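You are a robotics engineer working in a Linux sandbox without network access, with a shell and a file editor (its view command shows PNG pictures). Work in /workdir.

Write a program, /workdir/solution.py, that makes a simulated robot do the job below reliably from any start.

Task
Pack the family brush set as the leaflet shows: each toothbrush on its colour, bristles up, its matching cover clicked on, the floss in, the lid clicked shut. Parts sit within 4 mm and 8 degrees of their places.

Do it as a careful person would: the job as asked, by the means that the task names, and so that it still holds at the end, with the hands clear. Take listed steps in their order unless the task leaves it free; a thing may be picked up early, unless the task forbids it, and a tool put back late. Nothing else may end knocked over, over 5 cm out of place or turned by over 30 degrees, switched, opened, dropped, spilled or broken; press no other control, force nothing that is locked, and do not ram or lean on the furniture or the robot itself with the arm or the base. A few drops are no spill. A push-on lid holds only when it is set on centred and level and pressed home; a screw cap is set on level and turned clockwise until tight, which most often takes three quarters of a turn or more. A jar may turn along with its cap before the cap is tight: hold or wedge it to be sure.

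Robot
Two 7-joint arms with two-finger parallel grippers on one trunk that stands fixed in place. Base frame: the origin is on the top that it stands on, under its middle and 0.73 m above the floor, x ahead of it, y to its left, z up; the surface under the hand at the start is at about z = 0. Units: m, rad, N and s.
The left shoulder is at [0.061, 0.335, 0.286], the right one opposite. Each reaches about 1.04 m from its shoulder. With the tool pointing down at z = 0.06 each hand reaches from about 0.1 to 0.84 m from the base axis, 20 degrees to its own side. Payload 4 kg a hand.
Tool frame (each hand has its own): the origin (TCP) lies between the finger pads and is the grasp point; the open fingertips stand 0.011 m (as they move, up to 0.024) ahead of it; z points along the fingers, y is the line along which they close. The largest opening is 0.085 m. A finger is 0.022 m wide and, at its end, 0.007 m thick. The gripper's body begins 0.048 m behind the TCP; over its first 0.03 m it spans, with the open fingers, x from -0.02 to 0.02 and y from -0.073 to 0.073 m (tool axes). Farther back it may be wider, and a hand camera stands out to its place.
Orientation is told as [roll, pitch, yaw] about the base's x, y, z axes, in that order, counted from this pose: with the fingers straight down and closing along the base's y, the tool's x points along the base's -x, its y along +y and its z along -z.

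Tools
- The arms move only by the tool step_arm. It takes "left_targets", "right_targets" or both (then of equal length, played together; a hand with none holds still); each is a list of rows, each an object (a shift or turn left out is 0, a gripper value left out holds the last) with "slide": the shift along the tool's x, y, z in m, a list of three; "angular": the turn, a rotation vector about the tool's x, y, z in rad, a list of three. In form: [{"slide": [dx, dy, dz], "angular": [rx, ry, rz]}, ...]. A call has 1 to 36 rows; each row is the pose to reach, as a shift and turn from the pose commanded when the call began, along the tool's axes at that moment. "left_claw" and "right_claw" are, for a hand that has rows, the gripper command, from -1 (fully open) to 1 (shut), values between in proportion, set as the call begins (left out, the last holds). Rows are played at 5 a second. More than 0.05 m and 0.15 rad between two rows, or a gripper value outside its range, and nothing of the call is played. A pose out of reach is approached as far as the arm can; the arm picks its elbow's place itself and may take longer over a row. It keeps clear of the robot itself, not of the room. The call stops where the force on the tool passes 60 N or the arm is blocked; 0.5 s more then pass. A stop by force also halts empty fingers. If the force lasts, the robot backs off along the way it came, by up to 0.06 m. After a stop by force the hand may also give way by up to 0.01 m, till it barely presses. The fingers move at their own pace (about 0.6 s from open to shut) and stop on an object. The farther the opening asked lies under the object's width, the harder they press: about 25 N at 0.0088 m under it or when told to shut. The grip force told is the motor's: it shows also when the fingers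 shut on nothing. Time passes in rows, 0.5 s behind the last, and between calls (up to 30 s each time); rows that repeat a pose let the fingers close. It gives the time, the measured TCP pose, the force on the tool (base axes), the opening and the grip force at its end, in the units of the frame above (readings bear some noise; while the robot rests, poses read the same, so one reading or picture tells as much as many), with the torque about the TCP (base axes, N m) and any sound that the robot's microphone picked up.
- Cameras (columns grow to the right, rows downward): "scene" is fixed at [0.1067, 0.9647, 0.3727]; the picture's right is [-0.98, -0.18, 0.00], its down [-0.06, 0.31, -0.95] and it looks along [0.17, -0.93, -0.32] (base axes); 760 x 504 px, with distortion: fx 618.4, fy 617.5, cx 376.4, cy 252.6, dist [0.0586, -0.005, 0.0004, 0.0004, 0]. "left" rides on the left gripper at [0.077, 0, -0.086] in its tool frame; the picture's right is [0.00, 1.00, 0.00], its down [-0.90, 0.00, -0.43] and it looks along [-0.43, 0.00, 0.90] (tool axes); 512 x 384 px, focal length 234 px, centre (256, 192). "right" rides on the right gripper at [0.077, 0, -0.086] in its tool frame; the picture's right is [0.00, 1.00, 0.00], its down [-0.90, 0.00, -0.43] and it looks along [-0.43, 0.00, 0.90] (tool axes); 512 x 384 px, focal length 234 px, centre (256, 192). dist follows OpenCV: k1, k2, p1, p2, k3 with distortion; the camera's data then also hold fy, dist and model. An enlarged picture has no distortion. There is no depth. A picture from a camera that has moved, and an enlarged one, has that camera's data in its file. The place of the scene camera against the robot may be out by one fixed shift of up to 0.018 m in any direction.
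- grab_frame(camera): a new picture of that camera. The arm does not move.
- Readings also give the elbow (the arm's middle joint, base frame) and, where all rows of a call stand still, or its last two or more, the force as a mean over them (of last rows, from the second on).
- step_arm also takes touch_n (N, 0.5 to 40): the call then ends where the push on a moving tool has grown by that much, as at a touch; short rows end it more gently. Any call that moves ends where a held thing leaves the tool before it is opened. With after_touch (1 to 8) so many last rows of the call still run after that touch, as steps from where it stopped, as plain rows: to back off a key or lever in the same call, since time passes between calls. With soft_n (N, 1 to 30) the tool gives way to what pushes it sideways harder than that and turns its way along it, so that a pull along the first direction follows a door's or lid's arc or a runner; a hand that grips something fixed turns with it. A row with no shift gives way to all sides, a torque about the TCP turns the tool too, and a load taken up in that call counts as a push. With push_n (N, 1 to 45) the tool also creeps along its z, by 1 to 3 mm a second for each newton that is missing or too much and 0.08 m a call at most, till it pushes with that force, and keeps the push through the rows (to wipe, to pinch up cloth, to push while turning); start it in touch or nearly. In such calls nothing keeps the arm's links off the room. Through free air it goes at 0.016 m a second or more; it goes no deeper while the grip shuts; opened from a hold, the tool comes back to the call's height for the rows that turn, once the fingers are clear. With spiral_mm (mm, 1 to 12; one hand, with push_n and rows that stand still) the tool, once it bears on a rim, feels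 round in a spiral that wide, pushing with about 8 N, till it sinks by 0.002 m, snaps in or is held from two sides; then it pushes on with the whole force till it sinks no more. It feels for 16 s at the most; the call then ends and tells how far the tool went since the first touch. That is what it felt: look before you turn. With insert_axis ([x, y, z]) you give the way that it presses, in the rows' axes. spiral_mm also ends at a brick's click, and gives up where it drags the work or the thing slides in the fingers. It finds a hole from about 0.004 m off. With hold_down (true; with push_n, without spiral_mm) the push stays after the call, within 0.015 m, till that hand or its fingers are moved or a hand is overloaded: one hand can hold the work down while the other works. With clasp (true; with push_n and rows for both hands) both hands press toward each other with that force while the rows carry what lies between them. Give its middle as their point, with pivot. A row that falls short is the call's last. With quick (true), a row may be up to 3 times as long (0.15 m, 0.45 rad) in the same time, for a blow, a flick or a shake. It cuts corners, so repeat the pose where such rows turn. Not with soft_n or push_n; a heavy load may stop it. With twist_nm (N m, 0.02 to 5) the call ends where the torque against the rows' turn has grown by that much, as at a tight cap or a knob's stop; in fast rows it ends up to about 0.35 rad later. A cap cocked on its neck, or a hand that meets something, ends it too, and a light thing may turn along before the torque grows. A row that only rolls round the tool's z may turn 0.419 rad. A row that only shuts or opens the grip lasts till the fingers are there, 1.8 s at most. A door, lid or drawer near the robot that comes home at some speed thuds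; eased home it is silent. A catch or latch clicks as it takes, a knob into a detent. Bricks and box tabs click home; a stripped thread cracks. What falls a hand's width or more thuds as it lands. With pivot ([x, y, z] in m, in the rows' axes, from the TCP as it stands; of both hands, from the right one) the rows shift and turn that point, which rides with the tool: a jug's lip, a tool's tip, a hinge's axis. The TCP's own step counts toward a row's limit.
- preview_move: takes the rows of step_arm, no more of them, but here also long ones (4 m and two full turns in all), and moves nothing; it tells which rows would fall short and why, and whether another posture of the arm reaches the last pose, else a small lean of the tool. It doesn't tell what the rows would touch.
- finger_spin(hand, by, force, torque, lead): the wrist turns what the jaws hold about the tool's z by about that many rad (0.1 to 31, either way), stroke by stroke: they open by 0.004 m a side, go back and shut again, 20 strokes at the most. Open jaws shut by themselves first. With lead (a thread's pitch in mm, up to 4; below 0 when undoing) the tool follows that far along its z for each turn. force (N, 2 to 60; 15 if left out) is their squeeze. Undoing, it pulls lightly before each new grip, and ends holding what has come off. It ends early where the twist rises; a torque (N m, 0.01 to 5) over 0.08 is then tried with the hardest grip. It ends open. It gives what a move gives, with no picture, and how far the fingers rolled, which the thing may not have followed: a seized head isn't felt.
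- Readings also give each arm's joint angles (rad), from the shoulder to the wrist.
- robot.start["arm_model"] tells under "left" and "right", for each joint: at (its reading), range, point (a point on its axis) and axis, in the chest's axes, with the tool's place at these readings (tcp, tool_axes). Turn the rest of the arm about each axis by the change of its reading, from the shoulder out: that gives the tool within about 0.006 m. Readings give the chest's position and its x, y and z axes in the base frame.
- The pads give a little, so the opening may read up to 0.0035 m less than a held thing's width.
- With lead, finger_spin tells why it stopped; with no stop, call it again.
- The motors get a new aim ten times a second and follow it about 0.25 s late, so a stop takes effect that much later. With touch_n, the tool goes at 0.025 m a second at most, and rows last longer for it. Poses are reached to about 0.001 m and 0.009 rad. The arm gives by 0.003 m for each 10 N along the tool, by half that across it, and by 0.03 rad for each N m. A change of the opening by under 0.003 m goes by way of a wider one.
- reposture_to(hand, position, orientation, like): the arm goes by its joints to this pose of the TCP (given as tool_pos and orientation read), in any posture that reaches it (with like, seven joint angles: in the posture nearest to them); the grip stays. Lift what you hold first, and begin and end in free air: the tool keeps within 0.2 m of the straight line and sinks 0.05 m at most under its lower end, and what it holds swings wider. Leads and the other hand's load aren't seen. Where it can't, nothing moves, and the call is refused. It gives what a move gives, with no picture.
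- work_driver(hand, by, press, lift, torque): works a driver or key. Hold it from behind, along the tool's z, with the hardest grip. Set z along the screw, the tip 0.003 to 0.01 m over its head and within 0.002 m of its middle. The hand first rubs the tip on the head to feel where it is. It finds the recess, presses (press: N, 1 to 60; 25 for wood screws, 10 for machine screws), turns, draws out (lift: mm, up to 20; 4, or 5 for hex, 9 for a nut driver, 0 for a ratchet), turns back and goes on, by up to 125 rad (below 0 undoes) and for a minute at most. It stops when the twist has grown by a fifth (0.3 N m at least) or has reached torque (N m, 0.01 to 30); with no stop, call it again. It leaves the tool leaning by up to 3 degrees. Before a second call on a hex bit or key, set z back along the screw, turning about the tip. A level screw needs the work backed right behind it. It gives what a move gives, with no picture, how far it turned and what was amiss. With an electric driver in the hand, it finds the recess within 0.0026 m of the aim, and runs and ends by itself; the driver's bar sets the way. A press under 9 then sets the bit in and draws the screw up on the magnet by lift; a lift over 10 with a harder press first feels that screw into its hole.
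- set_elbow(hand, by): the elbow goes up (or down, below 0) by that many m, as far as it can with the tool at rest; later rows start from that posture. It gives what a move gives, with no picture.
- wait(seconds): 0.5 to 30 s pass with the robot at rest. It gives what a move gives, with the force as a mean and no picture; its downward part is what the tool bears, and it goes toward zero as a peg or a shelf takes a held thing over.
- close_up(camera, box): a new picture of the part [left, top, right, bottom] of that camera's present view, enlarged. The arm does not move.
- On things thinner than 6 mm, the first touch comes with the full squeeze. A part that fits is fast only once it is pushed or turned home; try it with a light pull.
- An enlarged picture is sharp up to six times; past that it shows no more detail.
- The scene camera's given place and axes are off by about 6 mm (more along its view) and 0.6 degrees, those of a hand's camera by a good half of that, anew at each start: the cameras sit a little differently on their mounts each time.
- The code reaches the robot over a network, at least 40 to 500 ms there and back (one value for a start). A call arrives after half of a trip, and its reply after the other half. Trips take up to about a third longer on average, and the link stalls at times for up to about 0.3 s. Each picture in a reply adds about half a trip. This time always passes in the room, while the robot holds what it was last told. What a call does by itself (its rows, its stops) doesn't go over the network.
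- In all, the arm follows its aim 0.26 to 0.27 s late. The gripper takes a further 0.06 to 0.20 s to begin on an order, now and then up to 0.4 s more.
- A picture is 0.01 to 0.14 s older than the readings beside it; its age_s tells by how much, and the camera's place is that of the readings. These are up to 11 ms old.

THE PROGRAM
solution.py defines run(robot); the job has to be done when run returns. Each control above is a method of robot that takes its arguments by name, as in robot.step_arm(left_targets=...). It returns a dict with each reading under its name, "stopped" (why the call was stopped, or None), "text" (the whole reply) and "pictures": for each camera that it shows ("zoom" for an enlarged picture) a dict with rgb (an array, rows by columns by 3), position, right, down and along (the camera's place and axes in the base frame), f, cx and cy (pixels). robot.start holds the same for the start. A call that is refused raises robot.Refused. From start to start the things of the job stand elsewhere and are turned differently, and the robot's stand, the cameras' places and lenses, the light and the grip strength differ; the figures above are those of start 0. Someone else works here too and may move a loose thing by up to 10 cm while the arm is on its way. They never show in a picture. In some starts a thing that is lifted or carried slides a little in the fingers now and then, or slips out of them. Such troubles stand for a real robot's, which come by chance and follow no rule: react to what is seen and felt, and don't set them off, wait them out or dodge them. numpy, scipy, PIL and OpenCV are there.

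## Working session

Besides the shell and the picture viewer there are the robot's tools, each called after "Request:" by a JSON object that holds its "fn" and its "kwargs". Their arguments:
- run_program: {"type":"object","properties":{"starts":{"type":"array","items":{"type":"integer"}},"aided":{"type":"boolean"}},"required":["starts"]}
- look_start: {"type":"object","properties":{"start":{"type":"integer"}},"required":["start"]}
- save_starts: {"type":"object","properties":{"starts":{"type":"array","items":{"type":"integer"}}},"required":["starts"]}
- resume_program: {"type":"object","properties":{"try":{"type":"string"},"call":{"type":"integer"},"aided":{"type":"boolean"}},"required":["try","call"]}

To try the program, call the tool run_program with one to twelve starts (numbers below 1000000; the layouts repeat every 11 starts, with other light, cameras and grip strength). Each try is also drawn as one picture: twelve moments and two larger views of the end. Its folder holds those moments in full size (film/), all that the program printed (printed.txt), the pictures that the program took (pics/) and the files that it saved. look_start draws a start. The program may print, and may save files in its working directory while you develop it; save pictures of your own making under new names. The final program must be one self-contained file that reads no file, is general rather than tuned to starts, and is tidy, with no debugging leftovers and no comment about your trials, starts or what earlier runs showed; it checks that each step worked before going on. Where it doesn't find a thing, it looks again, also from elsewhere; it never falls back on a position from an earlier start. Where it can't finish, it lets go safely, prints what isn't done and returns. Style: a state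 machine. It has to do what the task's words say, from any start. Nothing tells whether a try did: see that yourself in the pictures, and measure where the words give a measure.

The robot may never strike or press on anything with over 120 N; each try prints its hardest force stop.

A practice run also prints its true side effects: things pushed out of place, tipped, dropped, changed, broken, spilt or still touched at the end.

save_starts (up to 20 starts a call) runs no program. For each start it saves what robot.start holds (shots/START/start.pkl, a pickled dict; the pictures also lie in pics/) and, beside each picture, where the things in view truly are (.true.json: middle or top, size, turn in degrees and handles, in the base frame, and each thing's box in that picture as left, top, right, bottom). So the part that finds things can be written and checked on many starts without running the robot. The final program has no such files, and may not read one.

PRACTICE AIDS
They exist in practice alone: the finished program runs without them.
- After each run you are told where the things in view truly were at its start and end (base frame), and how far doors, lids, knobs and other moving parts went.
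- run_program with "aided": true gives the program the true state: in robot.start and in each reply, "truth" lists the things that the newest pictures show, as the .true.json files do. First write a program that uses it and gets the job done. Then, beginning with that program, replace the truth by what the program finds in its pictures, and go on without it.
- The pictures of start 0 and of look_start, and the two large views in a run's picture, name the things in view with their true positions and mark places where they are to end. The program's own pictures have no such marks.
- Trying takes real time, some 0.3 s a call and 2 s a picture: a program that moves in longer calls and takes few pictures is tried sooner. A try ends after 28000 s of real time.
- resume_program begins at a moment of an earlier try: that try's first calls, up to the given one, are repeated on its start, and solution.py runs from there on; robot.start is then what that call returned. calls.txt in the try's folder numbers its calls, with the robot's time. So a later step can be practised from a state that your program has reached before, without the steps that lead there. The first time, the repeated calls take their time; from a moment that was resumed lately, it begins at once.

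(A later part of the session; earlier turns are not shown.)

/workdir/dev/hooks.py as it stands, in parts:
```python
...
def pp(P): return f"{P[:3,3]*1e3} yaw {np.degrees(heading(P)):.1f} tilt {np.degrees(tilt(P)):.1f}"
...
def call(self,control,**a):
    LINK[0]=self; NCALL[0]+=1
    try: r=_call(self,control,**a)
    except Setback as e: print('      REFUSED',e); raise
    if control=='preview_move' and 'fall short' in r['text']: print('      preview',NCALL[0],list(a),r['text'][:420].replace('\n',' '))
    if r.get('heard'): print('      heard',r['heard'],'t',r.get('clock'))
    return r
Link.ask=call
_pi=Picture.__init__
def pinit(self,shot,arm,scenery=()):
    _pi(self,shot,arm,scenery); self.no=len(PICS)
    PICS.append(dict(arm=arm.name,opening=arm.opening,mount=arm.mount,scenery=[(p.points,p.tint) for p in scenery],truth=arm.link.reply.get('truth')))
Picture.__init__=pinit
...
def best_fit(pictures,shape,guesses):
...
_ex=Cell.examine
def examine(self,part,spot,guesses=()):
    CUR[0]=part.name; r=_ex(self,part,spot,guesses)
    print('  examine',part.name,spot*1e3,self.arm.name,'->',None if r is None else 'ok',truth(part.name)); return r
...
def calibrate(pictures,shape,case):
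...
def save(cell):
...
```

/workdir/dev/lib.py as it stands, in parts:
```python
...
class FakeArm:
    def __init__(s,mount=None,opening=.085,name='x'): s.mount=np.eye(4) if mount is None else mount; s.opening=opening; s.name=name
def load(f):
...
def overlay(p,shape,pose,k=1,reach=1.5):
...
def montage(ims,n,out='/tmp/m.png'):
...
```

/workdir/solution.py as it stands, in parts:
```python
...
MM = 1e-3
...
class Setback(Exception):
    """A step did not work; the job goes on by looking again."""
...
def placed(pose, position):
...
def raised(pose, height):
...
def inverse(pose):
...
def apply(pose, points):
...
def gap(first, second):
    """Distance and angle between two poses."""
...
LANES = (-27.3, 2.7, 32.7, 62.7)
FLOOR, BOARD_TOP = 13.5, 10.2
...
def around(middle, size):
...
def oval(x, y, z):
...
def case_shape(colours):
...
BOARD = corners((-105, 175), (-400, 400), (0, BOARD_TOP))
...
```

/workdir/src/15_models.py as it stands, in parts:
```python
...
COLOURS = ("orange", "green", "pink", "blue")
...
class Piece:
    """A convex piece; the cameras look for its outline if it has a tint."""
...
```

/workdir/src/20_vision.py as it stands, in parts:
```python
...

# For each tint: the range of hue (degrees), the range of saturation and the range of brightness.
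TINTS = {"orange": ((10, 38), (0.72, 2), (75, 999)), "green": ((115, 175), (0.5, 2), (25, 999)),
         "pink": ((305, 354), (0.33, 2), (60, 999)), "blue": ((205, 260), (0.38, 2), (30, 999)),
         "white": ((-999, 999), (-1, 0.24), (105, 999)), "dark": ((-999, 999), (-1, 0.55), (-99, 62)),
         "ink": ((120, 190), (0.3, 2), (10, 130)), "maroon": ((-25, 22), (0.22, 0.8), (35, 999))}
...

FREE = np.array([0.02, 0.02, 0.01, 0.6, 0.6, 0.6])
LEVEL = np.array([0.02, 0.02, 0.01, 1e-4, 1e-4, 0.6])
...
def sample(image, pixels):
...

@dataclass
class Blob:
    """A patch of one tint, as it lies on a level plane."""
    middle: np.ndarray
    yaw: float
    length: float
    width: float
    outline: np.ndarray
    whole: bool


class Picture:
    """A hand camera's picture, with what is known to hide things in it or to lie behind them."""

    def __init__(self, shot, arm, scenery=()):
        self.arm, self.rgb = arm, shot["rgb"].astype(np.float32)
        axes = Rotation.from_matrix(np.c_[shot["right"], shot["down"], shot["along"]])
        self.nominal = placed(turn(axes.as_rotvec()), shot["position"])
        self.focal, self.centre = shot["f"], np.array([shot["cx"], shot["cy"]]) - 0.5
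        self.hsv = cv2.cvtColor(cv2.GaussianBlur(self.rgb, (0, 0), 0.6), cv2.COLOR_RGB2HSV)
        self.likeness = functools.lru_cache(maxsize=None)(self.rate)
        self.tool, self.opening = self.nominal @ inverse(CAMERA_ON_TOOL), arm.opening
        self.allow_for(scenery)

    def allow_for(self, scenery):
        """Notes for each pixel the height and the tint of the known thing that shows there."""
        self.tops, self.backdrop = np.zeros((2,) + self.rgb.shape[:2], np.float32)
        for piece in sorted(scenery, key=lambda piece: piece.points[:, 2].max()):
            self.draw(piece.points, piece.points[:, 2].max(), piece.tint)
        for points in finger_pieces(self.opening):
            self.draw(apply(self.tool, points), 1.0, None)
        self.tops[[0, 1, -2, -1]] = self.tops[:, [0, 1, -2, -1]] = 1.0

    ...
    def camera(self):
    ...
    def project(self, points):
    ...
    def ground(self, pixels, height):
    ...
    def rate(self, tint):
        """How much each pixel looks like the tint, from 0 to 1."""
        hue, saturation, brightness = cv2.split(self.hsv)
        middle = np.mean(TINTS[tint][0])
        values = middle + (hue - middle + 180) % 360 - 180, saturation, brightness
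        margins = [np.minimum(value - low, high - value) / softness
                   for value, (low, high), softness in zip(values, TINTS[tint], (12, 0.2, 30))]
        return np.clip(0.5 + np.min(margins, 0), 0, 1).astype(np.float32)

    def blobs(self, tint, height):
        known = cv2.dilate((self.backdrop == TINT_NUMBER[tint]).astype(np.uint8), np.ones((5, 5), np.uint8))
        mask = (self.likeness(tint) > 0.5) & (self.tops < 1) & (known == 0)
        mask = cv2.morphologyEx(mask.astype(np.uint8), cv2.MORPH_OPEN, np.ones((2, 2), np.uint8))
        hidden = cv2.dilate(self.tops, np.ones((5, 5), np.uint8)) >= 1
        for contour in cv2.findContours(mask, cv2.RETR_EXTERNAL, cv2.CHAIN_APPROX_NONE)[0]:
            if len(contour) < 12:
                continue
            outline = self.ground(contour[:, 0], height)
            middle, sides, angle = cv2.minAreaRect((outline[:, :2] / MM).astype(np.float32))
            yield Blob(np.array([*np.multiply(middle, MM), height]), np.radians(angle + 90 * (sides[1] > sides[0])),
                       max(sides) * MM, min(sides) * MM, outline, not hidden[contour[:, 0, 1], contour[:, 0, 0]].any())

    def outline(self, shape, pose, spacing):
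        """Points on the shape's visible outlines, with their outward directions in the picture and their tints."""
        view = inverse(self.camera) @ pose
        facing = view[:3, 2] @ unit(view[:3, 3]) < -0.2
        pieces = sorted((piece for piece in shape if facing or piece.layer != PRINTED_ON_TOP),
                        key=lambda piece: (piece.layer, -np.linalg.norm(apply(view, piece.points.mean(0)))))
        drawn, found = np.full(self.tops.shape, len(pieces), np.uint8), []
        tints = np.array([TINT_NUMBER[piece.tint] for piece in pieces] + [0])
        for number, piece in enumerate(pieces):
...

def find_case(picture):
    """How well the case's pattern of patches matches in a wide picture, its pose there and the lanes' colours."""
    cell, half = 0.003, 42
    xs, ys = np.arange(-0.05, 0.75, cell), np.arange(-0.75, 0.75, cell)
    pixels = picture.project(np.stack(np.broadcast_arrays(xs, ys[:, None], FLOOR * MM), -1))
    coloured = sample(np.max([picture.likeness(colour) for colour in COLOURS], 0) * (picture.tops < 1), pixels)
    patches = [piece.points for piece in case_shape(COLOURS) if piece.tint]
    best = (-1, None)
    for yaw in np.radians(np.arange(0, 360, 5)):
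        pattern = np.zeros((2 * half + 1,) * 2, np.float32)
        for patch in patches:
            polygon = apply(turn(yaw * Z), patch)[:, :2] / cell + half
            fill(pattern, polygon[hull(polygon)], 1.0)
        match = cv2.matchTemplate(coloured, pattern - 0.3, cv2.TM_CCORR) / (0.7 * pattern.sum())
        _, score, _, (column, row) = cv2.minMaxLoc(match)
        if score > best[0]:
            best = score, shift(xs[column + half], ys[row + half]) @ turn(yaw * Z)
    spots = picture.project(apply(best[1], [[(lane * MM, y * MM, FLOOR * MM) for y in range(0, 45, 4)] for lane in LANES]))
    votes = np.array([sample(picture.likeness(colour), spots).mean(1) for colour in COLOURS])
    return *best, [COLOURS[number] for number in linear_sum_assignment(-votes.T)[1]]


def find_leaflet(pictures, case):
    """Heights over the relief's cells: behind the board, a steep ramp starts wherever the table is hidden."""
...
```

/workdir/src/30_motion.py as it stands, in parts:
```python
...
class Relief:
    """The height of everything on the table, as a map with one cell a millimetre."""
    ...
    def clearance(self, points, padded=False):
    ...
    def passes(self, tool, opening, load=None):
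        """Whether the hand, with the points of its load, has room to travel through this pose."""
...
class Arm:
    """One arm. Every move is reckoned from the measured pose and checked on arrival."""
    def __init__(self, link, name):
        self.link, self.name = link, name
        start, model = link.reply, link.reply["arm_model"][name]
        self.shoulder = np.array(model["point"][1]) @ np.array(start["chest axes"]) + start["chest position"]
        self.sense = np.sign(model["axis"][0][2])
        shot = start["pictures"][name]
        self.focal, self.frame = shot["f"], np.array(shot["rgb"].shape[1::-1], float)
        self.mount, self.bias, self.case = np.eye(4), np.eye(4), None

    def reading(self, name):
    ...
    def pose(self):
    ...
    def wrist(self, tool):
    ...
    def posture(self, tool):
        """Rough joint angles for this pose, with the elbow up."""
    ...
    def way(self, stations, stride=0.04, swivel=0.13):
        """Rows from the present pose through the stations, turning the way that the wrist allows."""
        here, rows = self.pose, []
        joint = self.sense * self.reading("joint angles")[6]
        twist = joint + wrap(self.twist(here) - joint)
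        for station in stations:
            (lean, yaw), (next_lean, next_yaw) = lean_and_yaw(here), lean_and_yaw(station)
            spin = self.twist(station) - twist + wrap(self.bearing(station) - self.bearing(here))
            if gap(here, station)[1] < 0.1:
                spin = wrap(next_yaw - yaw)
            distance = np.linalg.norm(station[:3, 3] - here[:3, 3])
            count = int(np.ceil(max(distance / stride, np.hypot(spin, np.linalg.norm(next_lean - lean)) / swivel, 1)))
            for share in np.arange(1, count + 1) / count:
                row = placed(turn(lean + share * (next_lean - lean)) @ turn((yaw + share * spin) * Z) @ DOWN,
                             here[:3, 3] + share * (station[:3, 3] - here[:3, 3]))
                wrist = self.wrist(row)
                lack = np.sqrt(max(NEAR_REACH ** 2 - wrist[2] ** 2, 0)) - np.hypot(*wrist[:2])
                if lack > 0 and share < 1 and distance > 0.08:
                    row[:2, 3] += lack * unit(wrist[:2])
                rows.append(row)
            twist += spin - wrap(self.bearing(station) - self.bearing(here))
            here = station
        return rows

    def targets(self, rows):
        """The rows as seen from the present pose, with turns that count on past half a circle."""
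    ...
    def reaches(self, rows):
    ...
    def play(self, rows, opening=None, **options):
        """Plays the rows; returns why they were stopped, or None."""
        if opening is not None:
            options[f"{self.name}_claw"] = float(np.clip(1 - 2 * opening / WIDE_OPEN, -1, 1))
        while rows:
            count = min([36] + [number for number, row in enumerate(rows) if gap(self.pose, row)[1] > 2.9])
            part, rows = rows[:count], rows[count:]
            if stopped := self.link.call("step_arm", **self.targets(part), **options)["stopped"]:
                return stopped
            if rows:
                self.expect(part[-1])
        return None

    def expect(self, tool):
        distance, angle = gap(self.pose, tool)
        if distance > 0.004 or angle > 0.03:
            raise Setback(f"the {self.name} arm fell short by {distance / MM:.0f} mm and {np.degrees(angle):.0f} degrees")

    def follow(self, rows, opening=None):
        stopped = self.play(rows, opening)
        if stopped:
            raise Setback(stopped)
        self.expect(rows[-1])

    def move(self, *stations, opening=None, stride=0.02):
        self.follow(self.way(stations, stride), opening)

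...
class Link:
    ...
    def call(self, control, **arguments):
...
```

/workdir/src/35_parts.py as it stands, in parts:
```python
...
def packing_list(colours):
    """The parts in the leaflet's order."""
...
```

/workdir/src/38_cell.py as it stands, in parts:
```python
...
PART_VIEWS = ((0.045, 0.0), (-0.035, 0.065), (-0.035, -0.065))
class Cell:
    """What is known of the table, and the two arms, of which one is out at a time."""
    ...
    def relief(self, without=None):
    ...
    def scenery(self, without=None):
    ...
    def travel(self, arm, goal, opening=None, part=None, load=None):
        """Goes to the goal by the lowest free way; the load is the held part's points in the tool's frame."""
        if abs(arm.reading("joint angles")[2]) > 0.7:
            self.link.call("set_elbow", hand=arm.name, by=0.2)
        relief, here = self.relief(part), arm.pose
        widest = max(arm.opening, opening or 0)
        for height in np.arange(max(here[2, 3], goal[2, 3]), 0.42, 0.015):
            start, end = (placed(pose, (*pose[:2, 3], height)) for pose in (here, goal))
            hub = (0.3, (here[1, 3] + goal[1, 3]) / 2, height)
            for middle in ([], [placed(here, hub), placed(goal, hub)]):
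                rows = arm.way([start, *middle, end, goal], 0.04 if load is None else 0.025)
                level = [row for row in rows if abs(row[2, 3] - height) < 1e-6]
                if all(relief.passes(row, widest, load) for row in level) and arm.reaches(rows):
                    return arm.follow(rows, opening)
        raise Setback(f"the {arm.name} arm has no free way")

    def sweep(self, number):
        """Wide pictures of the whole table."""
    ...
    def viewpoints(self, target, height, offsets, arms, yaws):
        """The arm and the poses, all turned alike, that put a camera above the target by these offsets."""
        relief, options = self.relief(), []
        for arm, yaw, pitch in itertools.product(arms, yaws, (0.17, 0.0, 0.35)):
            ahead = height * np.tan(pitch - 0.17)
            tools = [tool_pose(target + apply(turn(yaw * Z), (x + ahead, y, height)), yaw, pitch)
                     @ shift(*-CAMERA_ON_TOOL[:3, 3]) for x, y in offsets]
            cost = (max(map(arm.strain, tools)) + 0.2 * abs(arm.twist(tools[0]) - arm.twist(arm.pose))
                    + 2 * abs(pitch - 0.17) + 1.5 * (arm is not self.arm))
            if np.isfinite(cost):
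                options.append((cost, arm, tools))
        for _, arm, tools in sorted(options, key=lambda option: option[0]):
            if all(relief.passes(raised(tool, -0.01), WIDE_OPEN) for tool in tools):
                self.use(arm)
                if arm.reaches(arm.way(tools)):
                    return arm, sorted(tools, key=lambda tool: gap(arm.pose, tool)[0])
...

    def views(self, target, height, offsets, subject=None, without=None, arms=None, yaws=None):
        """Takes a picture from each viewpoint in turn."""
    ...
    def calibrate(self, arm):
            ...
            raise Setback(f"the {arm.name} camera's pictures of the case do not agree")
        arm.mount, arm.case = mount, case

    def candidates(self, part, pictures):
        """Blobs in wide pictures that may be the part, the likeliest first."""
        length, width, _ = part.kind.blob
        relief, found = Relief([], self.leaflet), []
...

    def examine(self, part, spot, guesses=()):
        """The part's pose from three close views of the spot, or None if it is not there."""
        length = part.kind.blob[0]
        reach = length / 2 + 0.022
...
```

Request:
{"fn": "run_program", "kwargs": {"starts": [0], "aided": true}}

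```text
start 0: the program crashed; ended at 72 s after 59 calls; force stops 0; side effects: none; picture: runs/011_start0/film.png
truly, at the start (base frame, m): blue toothbrush middle [0.265, 0.429, 0.026], turned -90.0 degrees; pink toothbrush middle [0.365, 0.429, 0.026], turned -90.0 degrees; green toothbrush middle [0.215, 0.429, 0.026], turned -90.0 degrees; orange toothbrush middle [0.315, 0.429, 0.026], turned -90.0 degrees; floss dispenser middle [0.433, 0.367, 0.019], turned -70.0 degrees; blue head cover middle [0.149, 0.122, 0.01], turned 140.0 degrees; pink head cover middle [0.456, 0.17, 0.015], turned 127.0 degrees; green head cover middle [0.417, 0.235, 0.017], turned 87.0 degrees; orange head cover middle [0.164, 0.023, 0.015], turned 177.0 degrees; brush case lid middle [0.345, -0.161, 0.032], turned 28.0 degrees; brush case middle [0.275, 0.17, 0.019], turned -90.0 degrees; brush set board middle [0.31, 0.17, 0.012], turned -90.0 degrees; brush set leaflet middle [0.606, 0.216, 0.133], turned -87.0 degrees
truly, at the end (base frame, m): blue toothbrush middle [0.265, 0.429, 0.026], turned -90.0 degrees; pink toothbrush middle [0.365, 0.429, 0.026], turned -90.0 degrees; green toothbrush middle [0.215, 0.429, 0.026], turned -90.0 degrees; orange toothbrush middle [0.315, 0.429, 0.026], turned -90.0 degrees; floss dispenser middle [0.433, 0.367, 0.019], turned -70.0 degrees; blue head cover middle [0.149, 0.122, 0.01], turned 140.0 degrees; pink head cover middle [0.456, 0.17, 0.015], turned 127.0 degrees; green head cover middle [0.417, 0.235, 0.017], turned 87.0 degrees; orange head cover middle [0.164, 0.023, 0.015], turned 177.0 degrees; brush case lid middle [0.345, -0.161, 0.032], turned 28.0 degrees; brush case middle [0.275, 0.17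, 0.019], turned -90.0 degrees; brush set board middle [0.31, 0.17, 0.012], turned -90.0 degrees; brush set leaflet middle [0.606, 0.216, 0.133], turned -87.0 degrees
 at its end (1 is at the shoulder); short by 0.04 m and 0.0 rad; another posture of the arm reaches the last pose)
      preview 55 ['right_targets'] right hand would fall short: row 2, 3, 4, 5, 6 (row 2: joint 6 at its end (1 is at the shoulder); short by 0.005 m and 0.0 rad; another posture of the arm reaches the last pose)
      preview 56 ['right_targets'] right hand would fall short: row 3, 4, 5, 6, 7, 8, 9, 10 (row 3: joint 6 at its end (1 is at the shoulder); short by 0.048 m and 0.017 rad; another posture of the arm reaches the last pose)
      preview 57 ['right_targets'] right hand would fall short: row 2, 3, 4, 5, 6, 7 (row 2: joint 6 at its end (1 is at the shoulder); short by 0.012 m and 0.0 rad; another posture of the arm reaches the last pose)
      preview 58 ['right_targets'] right hand would fall short: row 3, 4, 5, 6, 7, 8, 9, 10, 11 (row 3: joint 6 at its end (1 is at the shoulder); short by 0.058 m and 0.0 rad; another posture of the arm reaches the last pose)
      preview 59 ['right_targets'] right hand would fall short: row 2, 3, 4, 5, 6, 7 (row 2: joint 6 at its end (1 is at the shoulder); short by 0.019 m and 0.0 rad; another posture of the arm reaches the last pose)
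calls 59 pics 10 clock 67.0 real 81
Traceback (most recent call last):
  File "solution.py", line 1069, in run
    for a in cell.arms[::-1]: cell.calibrate(a)
                              ~~~~~~~~~~~~~~^^^
  File "solution.py", line 966, in calibrate
    pictures += self.views(middle, height, offsets, subject, self, [arm], yaws)
  File "solution.py", line 952, in views
    arm, tools = self.viewpoints(target, height, offsets, arms or self.arms, yaws)
                 ~~~~~~~~~~~~~~~^^^^^^^^^^^^^^^^^^^^^^^^^^^^^^^^^^^^^^^^^^^^^^^^^^
  File "solution.py", line 944, in viewpoints
    self.use(arm)
    ~~~~~~~~^^^^^
  File "solution.py", line 903, in use
    self.park(other)
    ~~~~~~~~~^^^^^^^
  File "solution.py", line 898, in park
    self.travel(arm, tool_pose(spot, np.pi + arm.bearing(tool_pose(spot, 0))), WIDE_OPEN)
    ~~~~~~~~~~~^^^^^^^^^^^^^^^^^^^^^^^^^^^^^^^^^^^^^^^^^^^^^^^^^^^^^^^^^^^^^^^^^^^^^^^^^^
  File "solution.py", line 920, in travel
    raise Setback(f"the {arm.name} arm has no free way")
<run_path>.Setback: the right arm has no free way
```

```bash
cd /workdir && grep -v preview runs/011_start0/printed.txt | head; grep preview runs/011_start0/printed.txt | head -3 | cut -c1-250; ./py - <<'E'
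s=open('src/38_cell.py').read()
old=s[s.index("        for height in np.arange(max(here"):s.index("        raise Setback(f\"the {arm.name} arm has no free way")]
s=s.replace(old,'''        lowest = max(min(here[2, 3], goal[2, 3]), 0.085 if load is None else 0)
        for height in np.arange(lowest, 0.4, 0.015):
            start, end = (raised(pose, max(height - pose[2, 3], 0)) for pose in (here, goal))
            hub = (0.3, (here[1, 3] + goal[1, 3]) / 2, height)
            for middle in ([], [placed(here, hub), placed(goal, hub)]):
                rows = arm.way([start, *middle, end, goal], 0.04 if load is None else 0.025)
                between = [row for row in rows if not any(np.allclose(row[:2], pose[:2]) for pose in (here, goal))]
                if all(relief.passes(row, widest, load) for row in between) and arm.reaches(rows):
                    return arm.follow(rows, opening)
''')
open('src/38_cell.py','w').write(s)
s=open('src/30_motion.py').read()
s=s.replace('''        for station in stations:
            (lean''','''        for station in stations:
            if np.allclose(station, here) and station is not stations[-1]:
                continue
            (lean''')
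open('src/30_motion.py','w').write(s)
E
cat src/* dev/hooks.py /tmp/run1.py > solution.py && ./py -c "import solution"
```

```text
0.6791768670082092 [280. 165.   0.] yaw 0.0 tilt 0.0 ['orange', 'green', 'pink', 'blue']
  calibrated right 6 [-5.   2.5  2.3] [-0.1 -0.1 -5.4] [275.  169.9   0.4] yaw 0.0 tilt 0.0 0.986
calls 59 pics 10 clock 67.0 real 81
Traceback (most recent call last):
  File "solution.py", line 1069, in run
    for a in cell.arms[::-1]: cell.calibrate(a)
```

Request:
{"fn": "run_program", "kwargs": {"starts": [0], "aided": true}}

```text
start 0: the program crashed; ended at 134 s after 81 calls; force stops 0; side effects: none; picture: runs/012_start0/film.png
truly, at the start (base frame, m): blue toothbrush middle [0.265, 0.429, 0.026], turned -90.0 degrees; pink toothbrush middle [0.365, 0.429, 0.026], turned -90.0 degrees; green toothbrush middle [0.215, 0.429, 0.026], turned -90.0 degrees; orange toothbrush middle [0.315, 0.429, 0.026], turned -90.0 degrees; floss dispenser middle [0.433, 0.367, 0.019], turned -70.0 degrees; blue head cover middle [0.149, 0.122, 0.01], turned 140.0 degrees; pink head cover middle [0.456, 0.17, 0.015], turned 127.0 degrees; green head cover middle [0.417, 0.235, 0.017], turned 87.0 degrees; orange head cover middle [0.164, 0.023, 0.015], turned 177.0 degrees; brush case lid middle [0.345, -0.161, 0.032], turned 28.0 degrees; brush case middle [0.275, 0.17, 0.019], turned -90.0 degrees; brush set board middle [0.31, 0.17, 0.012], turned -90.0 degrees; brush set leaflet middle [0.606, 0.216, 0.133], turned -87.0 degrees
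truly, at the end (base frame, m): blue toothbrush middle [0.265, 0.429, 0.026], turned -90.0 degrees; pink toothbrush middle [0.365, 0.429, 0.026], turned -90.0 degrees; green toothbrush middle [0.215, 0.429, 0.026], turned -90.0 degrees; orange toothbrush middle [0.315, 0.429, 0.026], turned -90.0 degrees; floss dispenser middle [0.433, 0.367, 0.019], turned -70.0 degrees; blue head cover middle [0.149, 0.122, 0.01], turned 140.0 degrees; pink head cover middle [0.456, 0.17, 0.015], turned 127.0 degrees; green head cover middle [0.417, 0.235, 0.017], turned 87.0 degrees; orange head cover middle [0.164, 0.023, 0.015], turned 177.0 degrees; brush case lid middle [0.345, -0.161, 0.032], turned 28.0 degrees
0.6794859170913696 [280. 165.   0.] yaw 0.0 tilt 0.0 ['orange', 'green', 'pink', 'blue']
  calibrated right 6 [-5.   2.5  2.2] [ 0.2 -0.3 -4.2] [275.1 169.8   0.4] yaw -0.0 tilt 0.0 0.988
  calibrated left 7 [-0.5  3.6  3.8] [ 7.  -4.2 -2.6] [274.5 170.8   0.6] yaw 0.0 tilt 0.0 0.96
      preview 78 ['left_targets'] left hand would fall short: row 5, 6, 7, 8, 9, 10 (row 5: joint 4 at its end (1 is at the shoulder); short by 0.019 m and 0.052 rad; another posture of the arm reaches the last pose)
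calls 81 pics 17 clock 133.8 real 132
Traceback (most recent call last):
  File "solution.py", line 1078, in run
    tried.append(b.middle); part.pose=cell.examine(part,b.middle)
                                      ~~~~~~~~~~~~^^^^^^^^^^^^^^^
  File "solution.py", line 1053, in examine
    CUR[0]=part.name; r=_ex(self,part,spot,guesses)
                        ~~~^^^^^^^^^^^^^^^^^^^^^^^^
  File "solution.py", line 1002, in examine
    for picture in self.views(spot, 0.15 + 0.7 * length, PART_VIEWS, subject, part):
                   ~~~~~~~~~~^^^^^^^^^^^^^^^^^^^^^^^^^^^^^^^^^^^^^^^^^^^^^^^^^^^^^^
  File "solution.py", line 955, in views
    arm, tools = self.viewpoints(target, height, offsets, arms or self.arms, yaws)
                 ~~~~~~~~~~~~~~~^^^^^^^^^^^^^^^^^^^^^^^^^^^^^^^^^^^^^^^^^^^^^^^^^^
  File "solution.py", line 947, in viewpoints
    self.use(arm)
    ~~~~~~~~^^^^^
  File "solution.py", line 905, in use
    self.park(other)
    ~~~~~~~~~^^^^^^^
  File "solution.py", line 900, in park
    self.travel(arm, tool_pose(spot, np.pi + arm.bearing(tool_pose(spot, 0))), WIDE_OPEN)
    ~~~~~~~~~~~^^^^^^^^^^^^^^^^^^^^^^^^^^^^^^^^^^^^^^^^^^^^^^^^^^^^^^^^^^^^^^^^^^^^^^^^^^
  File "solution.py", line 922, in travel
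    return arm.follow(rows, opening)
           ~~~~~~~~~~^^^^^^^^^^^^^^^
  File "solution.py", line 692, in follow
    self.expect(rows[-1])
    ~~~~~~~~~~~^^^^^^^^^^
  File "solution.py", line 686, in expect
    raise Setback(f"the {self.name} arm fell short by {distance / MM:.0f} mm and {np.degrees(angle):.0f} degrees")
<run_path>.Setback: the left arm fell short by 5 mm and 0 degrees
```

```bash
cd /workdir && ./py - <<'E'
s=open('src/30_motion.py').read()
old=s[s.index("        while rows:"):s.index("    def move(")]
s=s.replace(old,'''        while rows:
            start = self.pose
            count = min([36] + [number for number, row in enumerate(rows) if gap(start, row)[1] > 2.9])
            part, rows = rows[:count], rows[count:]
            if stopped := self.link.call("step_arm", **self.targets(part), **options)["stopped"]:
                return stopped
            distance, angle = gap(self.pose, part[-1])
            if distance > 0.004 + 0.02 * gap(start, part[-1])[0] or angle > 0.04:
                raise Setback(f"the {self.name} arm fell short by {distance / MM:.0f} mm and {angle:.2f} rad")
            if rows:
                rows = self.way(rows[:1]) + rows[1:]
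        return None

    def follow(self, rows, opening=None):
        if stopped := self.play(rows, opening):
            raise Setback(stopped)

''')
open('src/30_motion.py','w').write(s)
s=open('dev/hooks.py').read()
s=s.replace('''_pi=Picture''','''_re=Arm.reaches
def reaches(self,rows):
    ok=_re(self,rows)
    if not ok: print('        model reach',[int(np.linalg.norm(self.wrist(r))*1e3) for r in rows][:20],'bend',round(max(self.posture(r)[5] for r in rows),2),'q',self.reading('joint angles'))
    return ok
Arm.reaches=reaches
_pi=Picture''').replace("r['text'][:420]","r['text'][r['text'].find('('):][:120]")
open('dev/hooks.py','w').write(s)
E
cat src/* dev/hooks.py /tmp/run1.py > solution.py && ./py -c "import solution"
```

```text
(no output)
```

Request:
{"fn": "run_program", "kwargs": {"starts": [0], "aided": true}}

```text
start 0: the program crashed; ended at 165 s after 111 calls; force stops 0; side effects: none; picture: runs/013_start0/film.png
truly, at the start (base frame, m): blue toothbrush middle [0.265, 0.429, 0.026], turned -90.0 degrees; pink toothbrush middle [0.365, 0.429, 0.026], turned -90.0 degrees; green toothbrush middle [0.215, 0.429, 0.026], turned -90.0 degrees; orange toothbrush middle [0.315, 0.429, 0.026], turned -90.0 degrees; floss dispenser middle [0.433, 0.367, 0.019], turned -70.0 degrees; blue head cover middle [0.149, 0.122, 0.01], turned 140.0 degrees; pink head cover middle [0.456, 0.17, 0.015], turned 127.0 degrees; green head cover middle [0.417, 0.235, 0.017], turned 87.0 degrees; orange head cover middle [0.164, 0.023, 0.015], turned 177.0 degrees; brush case lid middle [0.345, -0.161, 0.032], turned 28.0 degrees; brush case middle [0.275, 0.17, 0.019], turned -90.0 degrees; brush set board middle [0.31, 0.17, 0.012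], turned -90.0 degrees; brush set leaflet middle [0.606, 0.216, 0.133], turned -87.0 degrees
truly, at the end (base frame, m): blue toothbrush middle [0.265, 0.429, 0.026], turned -90.0 degrees; pink toothbrush middle [0.365, 0.429, 0.026], turned -90.0 degrees; green toothbrush middle [0.215, 0.429, 0.026], turned -90.0 degrees; orange toothbrush middle [0.315, 0.429, 0.026], turned -90.0 degrees; floss dispenser middle [0.433, 0.367, 0.019], turned -70.0 degrees; blue head cover middle [0.149, 0.122, 0.01], turned 140.0 degrees; pink head cover middle [0.456, 0.17, 0.015], turned 127.0 degrees; green head cover middle [0.417, 0.235, 0.017], turned 87.0 degrees; orange head cover middle [0.164, 0.023, 0.015], turned 177.0 degrees; brush case lid middle [0.345, -0.161, 0.032], turned 28.0 degrees; brush set board middle [0.31, 0.17, 0.012], turned -90.0 degrees; brush case middle [0.275, 0.17, 0.019], turned -90.0 degrees; brush set leaflet middle [0.606, 0.216, 0.133], turned -87.0 degrees
 at its end (1 is at the shoulder); short by 0.02 m and 0.052 rad; another posture of the arm reaches the
        model reach [377, 346, 317, 290, 266, 257, 228, 228, 228, 228, 228, 228, 228, 228, 229, 229, 230, 230, 231, 232] bend 1.33 q [1.155, 0.656, -0.298, 1.997, 0.522, 1.257, 2.255]
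      preview 79 ['left_targets'] (row 5: joint 4 at its end (1 is at the shoulder); short by 0.016 m and 0.0 rad; another posture of the arm reaches the 
        model reach [412, 380, 350, 321, 294, 270, 257, 233, 233, 233, 233, 233, 234, 234, 234, 235, 236, 236, 237, 238] bend 1.33 q [1.155, 0.656, -0.298, 1.997, 0.522, 1.257, 2.255]
  examine orange brush [ 255.3 -837.2   24. ] right -> None TRUE [315. 429.  26.] yaw -90.0 tilt 0
  examine orange brush [ 255.2 -690.3   24. ] right -> None TRUE [315. 429.  26.] yaw -90.0 tilt 0
  examine orange brush [ 254.6 -492.5   24. ] right -> None TRUE [315. 429.  26.] yaw -90.0 tilt 0
   best_fit pics [20, 21, 22] [214.4 429.9  22.8] yaw 89.9 tilt 171.6 share 0.82/728 (1.4s)
  examine green brush [213.1 489.5  24. ] left -> ok TRUE [215. 429.  26.] yaw -90.0 tilt 0
calls 111 pics 23 clock 165.2 real 175
Traceback (most recent call last):
  File "solution.py", line 1081, in run
    tried.append(b.middle); part.pose=cell.examine(part,b.middle)
                                      ~~~~~~~~~~~~^^^^^^^^^^^^^^^
  File "solution.py", line 1056, in examine
    CUR[0]=part.name; r=_ex(self,part,spot,guesses)
                        ~~~^^^^^^^^^^^^^^^^^^^^^^^^
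  File "solution.py", line 999, in examine
    for picture in self.views(spot, 0.15 + 0.7 * length, PART_VIEWS, subject, part):
                   ~~~~~~~~~~^^^^^^^^^^^^^^^^^^^^^^^^^^^^^^^^^^^^^^^^^^^^^^^^^^^^^^
  File "solution.py", line 954, in views
    self.travel(arm, tool, WIDE_OPEN)
    ~~~~~~~~~~~^^^^^^^^^^^^^^^^^^^^^^
  File "solution.py", line 919, in travel
    return arm.follow(rows, opening)
           ~~~~~~~~~~^^^^^^^^^^^^^^^
  File "solution.py", line 688, in follow
    if stopped := self.play(rows, opening):
                  ~~~~~~~~~^^^^^^^^^^^^^^^
  File "solution.py", line 682, in play
    raise Setback(f"the {self.name} arm fell short by {distance / MM:.0f} mm and {angle:.2f} rad")
<run_path>.Setback: the left arm fell short by 13 mm and 0.00 rad
```

```bash
cd /workdir && cat runs/013_start0/printed.txt | cut -c1-220
```

```text
0.6672694087028503 [274. 162.   0.] yaw 0.0 tilt 0.0 ['orange', 'green', 'pink', 'blue']
  calibrated right 6 [-4.9  2.4  1.6] [-1.4 -0.8 -4.4] [275.2 170.    0.7] yaw -0.0 tilt 0.0 0.984
  calibrated left 7 [-0.6  3.2  4.2] [ 6.2 -3.9 -1.7] [274.6 170.9   0.4] yaw -0.0 tilt 0.0 0.958
      preview 78 ['left_targets'] (row 5: joint 4 at its end (1 is at the shoulder); short by 0.02 m and 0.052 rad; another posture of the arm reaches the
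        model reach [377, 346, 317, 290, 266, 257, 228, 228, 228, 228, 228, 228, 228, 228, 229, 229, 230, 230, 231, 232] bend 1.33 q [1.155, 0.656, -0.298, 1.997, 0.522, 1.257, 2.255]
      preview 79 ['left_targets'] (row 5: joint 4 at its end (1 is at the shoulder); short by 0.016 m and 0.0 rad; another posture of the arm reaches the 
        model reach [412, 380, 350, 321, 294, 270, 257, 233, 233, 233, 233, 233, 234, 234, 234, 235, 236, 236, 237, 238] bend 1.33 q [1.155, 0.656, -0.298, 1.997, 0.522, 1.257, 2.255]
  examine orange brush [ 255.3 -837.2   24. ] right -> None TRUE [315. 429.  26.] yaw -90.0 tilt 0
  examine orange brush [ 255.2 -690.3   24. ] right -> None TRUE [315. 429.  26.] yaw -90.0 tilt 0
  examine orange brush [ 254.6 -492.5   24. ] right -> None TRUE [315. 429.  26.] yaw -90.0 tilt 0
   best_fit pics [20, 21, 22] [214.4 429.9  22.8] yaw 89.9 tilt 171.6 share 0.82/728 (1.4s)
  examine green brush [213.1 489.5  24. ] left -> ok TRUE [215. 429.  26.] yaw -90.0 tilt 0
calls 111 pics 23 clock 165.2 real 175
Traceback (most recent call last):
  File "solution.py", line 1081, in run
    tried.append(b.middle); part.pose=cell.examine(part,b.middle)
                                      ~~~~~~~~~~~~^^^^^^^^^^^^^^^
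  File "solution.py", line 1056, in examine
    CUR[0]=part.name; r=_ex(self,part,spot,guesses)
                        ~~~^^^^^^^^^^^^^^^^^^^^^^^^
  File "solution.py", line 999, in examine
    for picture in self.views(spot, 0.15 + 0.7 * length, PART_VIEWS, subject, part):
                   ~~~~~~~~~~^^^^^^^^^^^^^^^^^^^^^^^^^^^^^^^^^^^^^^^^^^^^^^^^^^^^^^
  File "solution.py", line 954, in views
    self.travel(arm, tool, WIDE_OPEN)
    ~~~~~~~~~~~^^^^^^^^^^^^^^^^^^^^^^
  File "solution.py", line 919, in travel
    return arm.follow(rows, opening)
           ~~~~~~~~~~^^^^^^^^^^^^^^^
  File "solution.py", line 688, in follow
    if stopped := self.play(rows, opening):
                  ~~~~~~~~~^^^^^^^^^^^^^^^
  File "solution.py", line 682, in play
    raise Setback(f"the {self.name} arm fell short by {distance / MM:.0f} mm and {angle:.2f} rad")
<run_path>.Setback: the left arm fell short by 13 mm and 0.00 rad
```

```bash
cd /workdir && cat >> dev/lib.py <<'E'
class Run:
    def __init__(s,n):
        s.dir=glob.glob(f'/workdir/runs/{n:03d}_*')[0]; s.d=pickle.load(open(s.dir+'/log.pkl','rb'))
        s.files=[f for f in sorted(glob.glob(s.dir+'/pics/*.png'),key=lambda f:int(f.split('/')[-1].split('_')[0])) if '/000_' not in f]
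        s.log=s.d['log']
    def pic(s,k,scenery=True):
        m=s.d['pics'][k]; mount=m['mount'] if not np.allclose(m['mount'],np.eye(4)) else s.d['mounts'][m['arm']]
        p=Picture(load(s.files[k]),FakeArm(mount,m['opening'],m['arm']),[Piece(a,b) for a,b in m['scenery']] if scenery else ()); p.no=k; p.truth=m['truth']; return p
PARTS={p.name:p for p in packing_list(COLOURS)}
PAINT=dict(orange=(255,128,0),green=(0,255,0),pink=(255,0,200),blue=(0,80,255),white=(255,255,255),maroon=(130,0,0),dark=(0,60,60),ink=(0,255,255))
def labels(p,tints=('maroon','white','orange','green','pink','blue')):
    im=(p.rgb.mean(2,keepdims=True)*np.ones(3)*.35).astype(np.uint8)
    for t in tints: im[p.likeness(t)>.5]=PAINT[t]
    return im
E
cat > /tmp/a.py <<'E'
from lib import *
r=Run(13); P=[r.pic(k) for k in range(4)]
e=r.log[0]
montage([overlay(p,None,None) for p in P]+[labels(p) for p in P]+[overlay(r.pic(k),PARTS[e['name']].shape,e['pose']) for k in e['pics']]+[cv2.resize(cv2.cvtColor((r.d['leaflet']*900).astype(np.uint8),cv2.COLOR_GRAY2RGB),(512,313))],4)
E
./py /tmp/a.py
```

```text
(no output)
```

View /tmp/m.png

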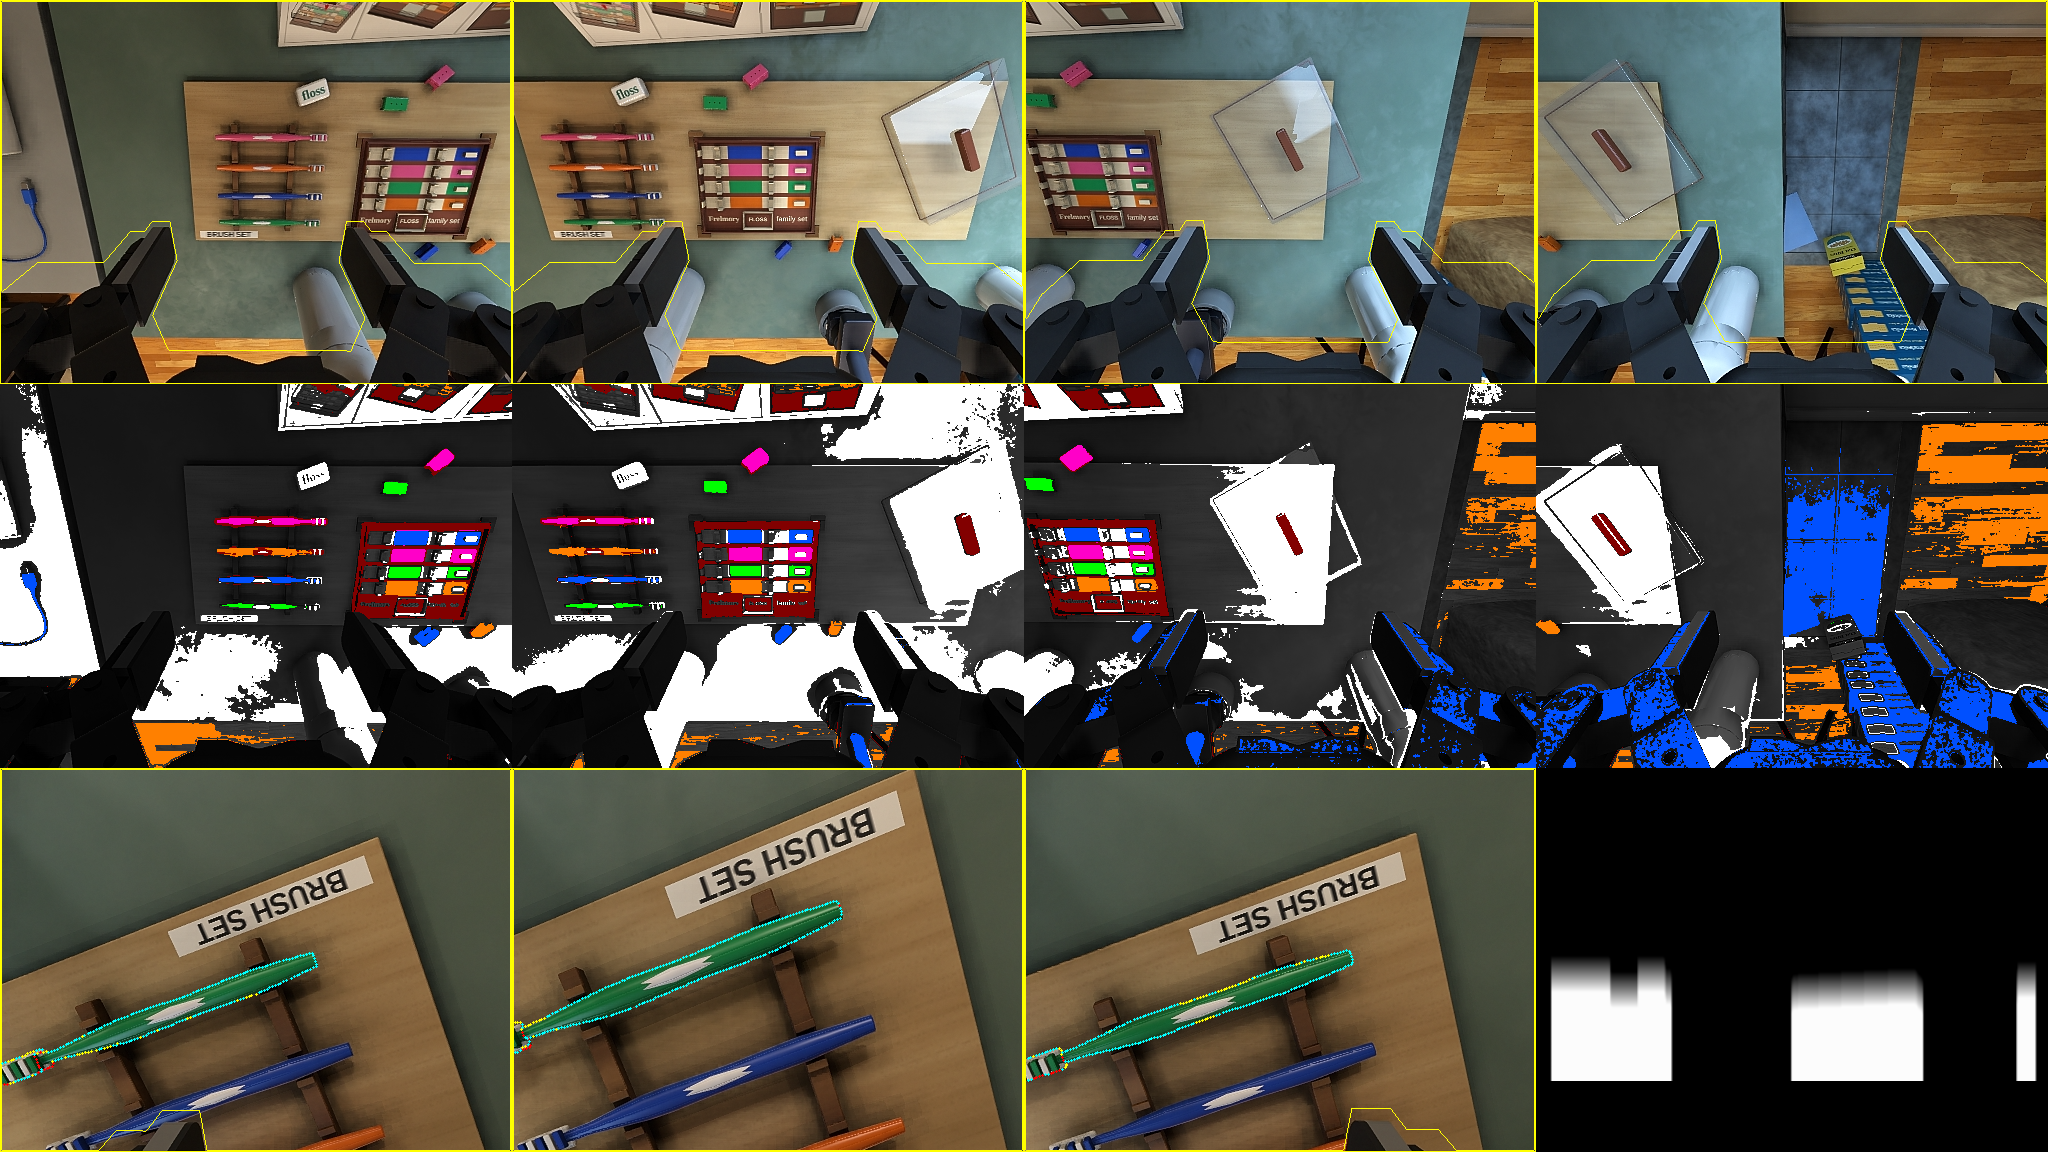

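```bash
cd /workdir && ./py - <<'E'
s=open('src/20_vision.py').read()
s=s.replace('''        self.arm, self.rgb = arm, shot["rgb"].astype(np.float32)
''','''        self.arm, self.raw = arm, shot["rgb"]
''')
s=s.replace('''        self.hsv = cv2.cvtColor(cv2.GaussianBlur(self.rgb, (0, 0), 0.6), cv2.COLOR_RGB2HSV)
        self.likeness = functools.lru_cache(maxsize=None)(self.rate)
''','')
s=s.replace('''        """Notes for each pixel the height and the tint of the known thing that shows there."""
''','''        """Balances the colours, and notes for each pixel the height and tint of the known thing that shows there."""
        self.rgb = (self.raw * self.arm.gains).astype(np.float32)
        self.likeness = functools.lru_cache(maxsize=None)(self.rate)
''')
old=s[s.index("        hue, saturation, brightness = cv2.split"):s.index("    def blobs(")]
s=s.replace(old,'''        smooth = cv2.GaussianBlur(self.rgb, (0, 0), 0.6)
        hue, saturation, brightness = cv2.split(cv2.cvtColor(smooth, cv2.COLOR_RGB2HSV))
        if tint == "white":
            size, pale = int(0.04 * self.focal / self.camera[2, 3]) | 1, smooth.min(2) + 10
            brightness = 100 * pale / cv2.morphologyEx(pale, cv2.MORPH_OPEN, np.ones((size, size), np.uint8))
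        middle = np.mean(TINTS[tint][0])
        values = middle + (hue - middle + 180) % 360 - 180, saturation, brightness
        margins = [np.minimum(value - low, high - value) / softness
                   for value, (low, high), softness in zip(values, TINTS[tint], (12, 0.2, 30))]
        return np.clip(0.5 + np.min(margins, 0), 0, 1).astype(np.float32)

''')
s=s.replace('''"white": ((-999, 999), (-1, 0.24), (105, 999))''','''"white": ((-999, 999), (-1, 0.25), (145, 9999))''')
s=s.replace('''# For each tint: the range of hue (degrees), the range of saturation and the range of brightness.
''','''# For each tint: the ranges of hue (degrees), saturation and brightness; for white, as a percentage of its surroundings.
''')
old=s[s.index("        hidden = cv2.dilate(self.tops"):s.index("    def outline(")]
s=s.replace(old,'''        hidden = cv2.dilate(self.tops, np.ones((5, 5), np.uint8)) >= 1
        blobs = [Blob(self.ground(contour[:, 0], height), not hidden[contour[:, 0, 1], contour[:, 0, 0]].any())
                 for contour in cv2.findContours(mask, cv2.RETR_EXTERNAL, cv2.CHAIN_APPROX_NONE)[0] if len(contour) > 11]
        blobs = [blob for blob in blobs if 0.008 < blob.length < 0.25]
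        return blobs + [Blob(np.r_[first.outline, second.outline], False)
                        for first, second in itertools.combinations(blobs, 2)
                        if np.linalg.norm(first.middle - second.middle) < 0.9 * (first.length + second.length)]

''')
s=s.replace('''    def blobs(self, tint, height):
''','''    def blobs(self, tint, height):
        """The tint's patches, and also pairs of near ones, since glare or print may cut one in two."""
''')
old=s[s.index("@dataclass\nclass Blob"):s.index("class Picture")]
s=s.replace(old,'''class Blob:
    """A patch of one tint, as it lies on a level plane."""

    def __init__(self, outline, whole):
        middle, sides, angle = cv2.minAreaRect((outline[:, :2] / MM).astype(np.float32))
        self.outline, self.whole = outline, whole
        self.middle, self.yaw = np.r_[np.multiply(middle, MM), outline[0, 2]], np.radians(angle + 90 * (sides[1] > sides[0]))
        self.width, self.length = np.sort(sides) * MM

    def misfit(self, length, width):
        return 2 * abs(np.log(self.length / length)) + abs(np.log((self.width + MM) / width)) + 0.3 * (not self.whole)


''')
s=s.replace('''def find_case(picture):''','''def white_balance(pictures, case):
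    """The gains that give the cream between the lanes' patches its true colour."""
    spots = apply(case, [[(lane * MM + x, y, FLOOR * MM) for x in (-0.005, 0.005) for y in (-0.048, -0.042)]
                         for lane in LANES])
    seen = np.concatenate([sample(picture.raw, picture.project(spots)).reshape(-1, 3) for picture in pictures])
    return CREAM / np.maximum(np.median(seen, 0), 40)


def find_case(picture):''')
s=s.replace('''FREE = np''','''CREAM = np.array([195.0, 185.0, 162.0])
FREE = np''')
open('src/20_vision.py','w').write(s)

s=open('src/30_motion.py').read()
s=s.replace("self.mount, self.bias, self.case = np.eye(4), np.eye(4), None","self.mount, self.bias, self.gains, self.case = np.eye(4), np.eye(4), np.ones(3), None")
open('src/30_motion.py','w').write(s)

s=open('src/38_cell.py').read()
s=s.replace("arm.mount, arm.case = mount, case\n","arm.mount, arm.case = mount, case\n        arm.gains = white_balance(pictures, case)\n")
old=s[s.index("        length, width, _ = part.kind.blob"):s.index("    def examine(")]
s=s.replace(old,'''        relief, board, found = Relief([], self.leaflet), BOARD[:, :2], []
        for picture in pictures:
            picture.allow_for(self.scenery(part))
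            for blob in picture.blobs(part.tint, part.kind.height):
                spot = apply(inverse(self.arm.case), blob.middle)[:2]
                astray = np.linalg.norm(spot - np.clip(spot, board.min(0), board.max(0)))
                cost = (blob.misfit(*part.kind.blob[:2]) + 3 * astray
                        + np.linalg.norm(blob.middle[:2] - picture.camera[:2, 3]))
                if cost < 3 and astray < 0.19 and relief.clearance(blob.middle[None]) > -0.02:
                    found.append((cost, blob))
        return [blob for _, blob in sorted(found, key=lambda pair: pair[0])]

''')
old=s[s.index("        length = part.kind.blob[0]"):]
s=s.replace(old,'''        size = part.kind.blob[:2]
        reach = 0.6 * size[0] + 0.022
        subject = spot + oval(around(0, 2 * reach / MM), around(0, 2 * reach / MM), 0)
        pictures, blobs = [], []
        for picture in self.views(spot, 0.15 + 0.6 * size[0], PART_VIEWS, subject, part):
            near = [blob for blob in picture.blobs(part.tint, spot[2])
                    if np.linalg.norm(blob.middle - spot) < reach and blob.misfit(*size) < 2.5]
            if not (near or guesses or pictures):
                return None
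            pictures.append(picture)
            blobs += sorted(near, key=lambda blob: blob.misfit(*size))[:1]
        if not pictures:
            return None
        if blobs:
            yaw = np.angle(sum(np.exp(2j * blob.yaw) for blob in blobs)) / 2
            guesses = [*guesses, *part.guesses(np.mean([blob.middle for blob in blobs], 0), yaw)]
        found = best_fit(pictures, part.shape, guesses)
        return found.pose if found.share > 0.7 else None


''')
s=s.replace("            if np.isfinite(cost):\n                options.append((cost, arm, tools))","            if np.isfinite(cost):\n                options.append((cost, arm, tools))")
s=s.replace("if arm.reaches(arm.way(tools)):","if arm.reaches(arm.way([raised(tool, 0.05) for tool in tools[:1]] + tools)):")
open('src/38_cell.py','w').write(s)

s=open('dev/hooks.py').read()
s=s.replace("mount=arm.mount,","mount=arm.mount,gains=arm.gains,").replace("cases={","gains={a.name:a.gains for a in cell.arms},cases={")
s=s.replace('''_pi=Picture''','''_pl=Arm.play
def play(self,rows,opening=None,**o):
    a=self.pose
    try: return _pl(self,rows,opening,**o)
    except Setback as e:
        print('      SHORT',e,'from',pp(a),'to',pp(rows[-1]),'at',pp(self.pose),len(rows),'rows q',np.round(self.reading('joint angles'),2).tolist(),self.link.reply['text'][:300]); raise
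Arm.play=play
_pi=Picture''')
open('dev/hooks.py','w').write(s)
s=open('dev/lib.py').read()
s=s.replace("name='x'): s.mount","name='x',gains=np.ones(3)): s.gains=gains; s.mount").replace("m['opening'],m['arm'])","m['opening'],m['arm'],s.d['gains'][m['arm']])")
open('dev/lib.py','w').write(s)
E
cat > /tmp/run1.py <<'E'

def run(robot):
    cell=Cell(robot)
    try:
        pics=cell.sweep(0)
        T={t['name']:t for p in PICS for t in p['truth']}
        score,case,colours=max((find_case(p) for p in pics),key=lambda f:f[0]); print(score,pp(case),colours)
        for a in cell.arms: a.case=case
        cell.case_shape,cell.parts=case_shape(colours),packing_list(colours)
        cell.leaflet=find_leaflet(pics,case)
        for a in cell.arms[::-1]: cell.calibrate(a); print('  gains',(a.gains*100).round())
        cell.leaflet=find_leaflet(pics,cell.arm.case)
        for part in cell.parts:
            n={'floss':'floss dispenser','lid':'brush case lid'}.get(part.name,part.name.replace('brush','toothbrush').replace('cover','head cover'))
            c=cell.candidates(part,pics); true=np.array([*T[n]['centre'][:2],part.kind.height])
            spot=c[0].middle if c and np.linalg.norm(c[0].middle-true)<.025 else true
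            if spot is true: print('BAD CANDIDATE',part.name,[b.middle*1e3 for b in c[:4]])
            try: part.pose=cell.examine(part,spot)
            except Setback as e: print('SETBACK',e)
    finally: save(cell)
E
cat src/* dev/hooks.py /tmp/run1.py > solution.py && ./py -c "import solution"
```

```text
(no output)
```

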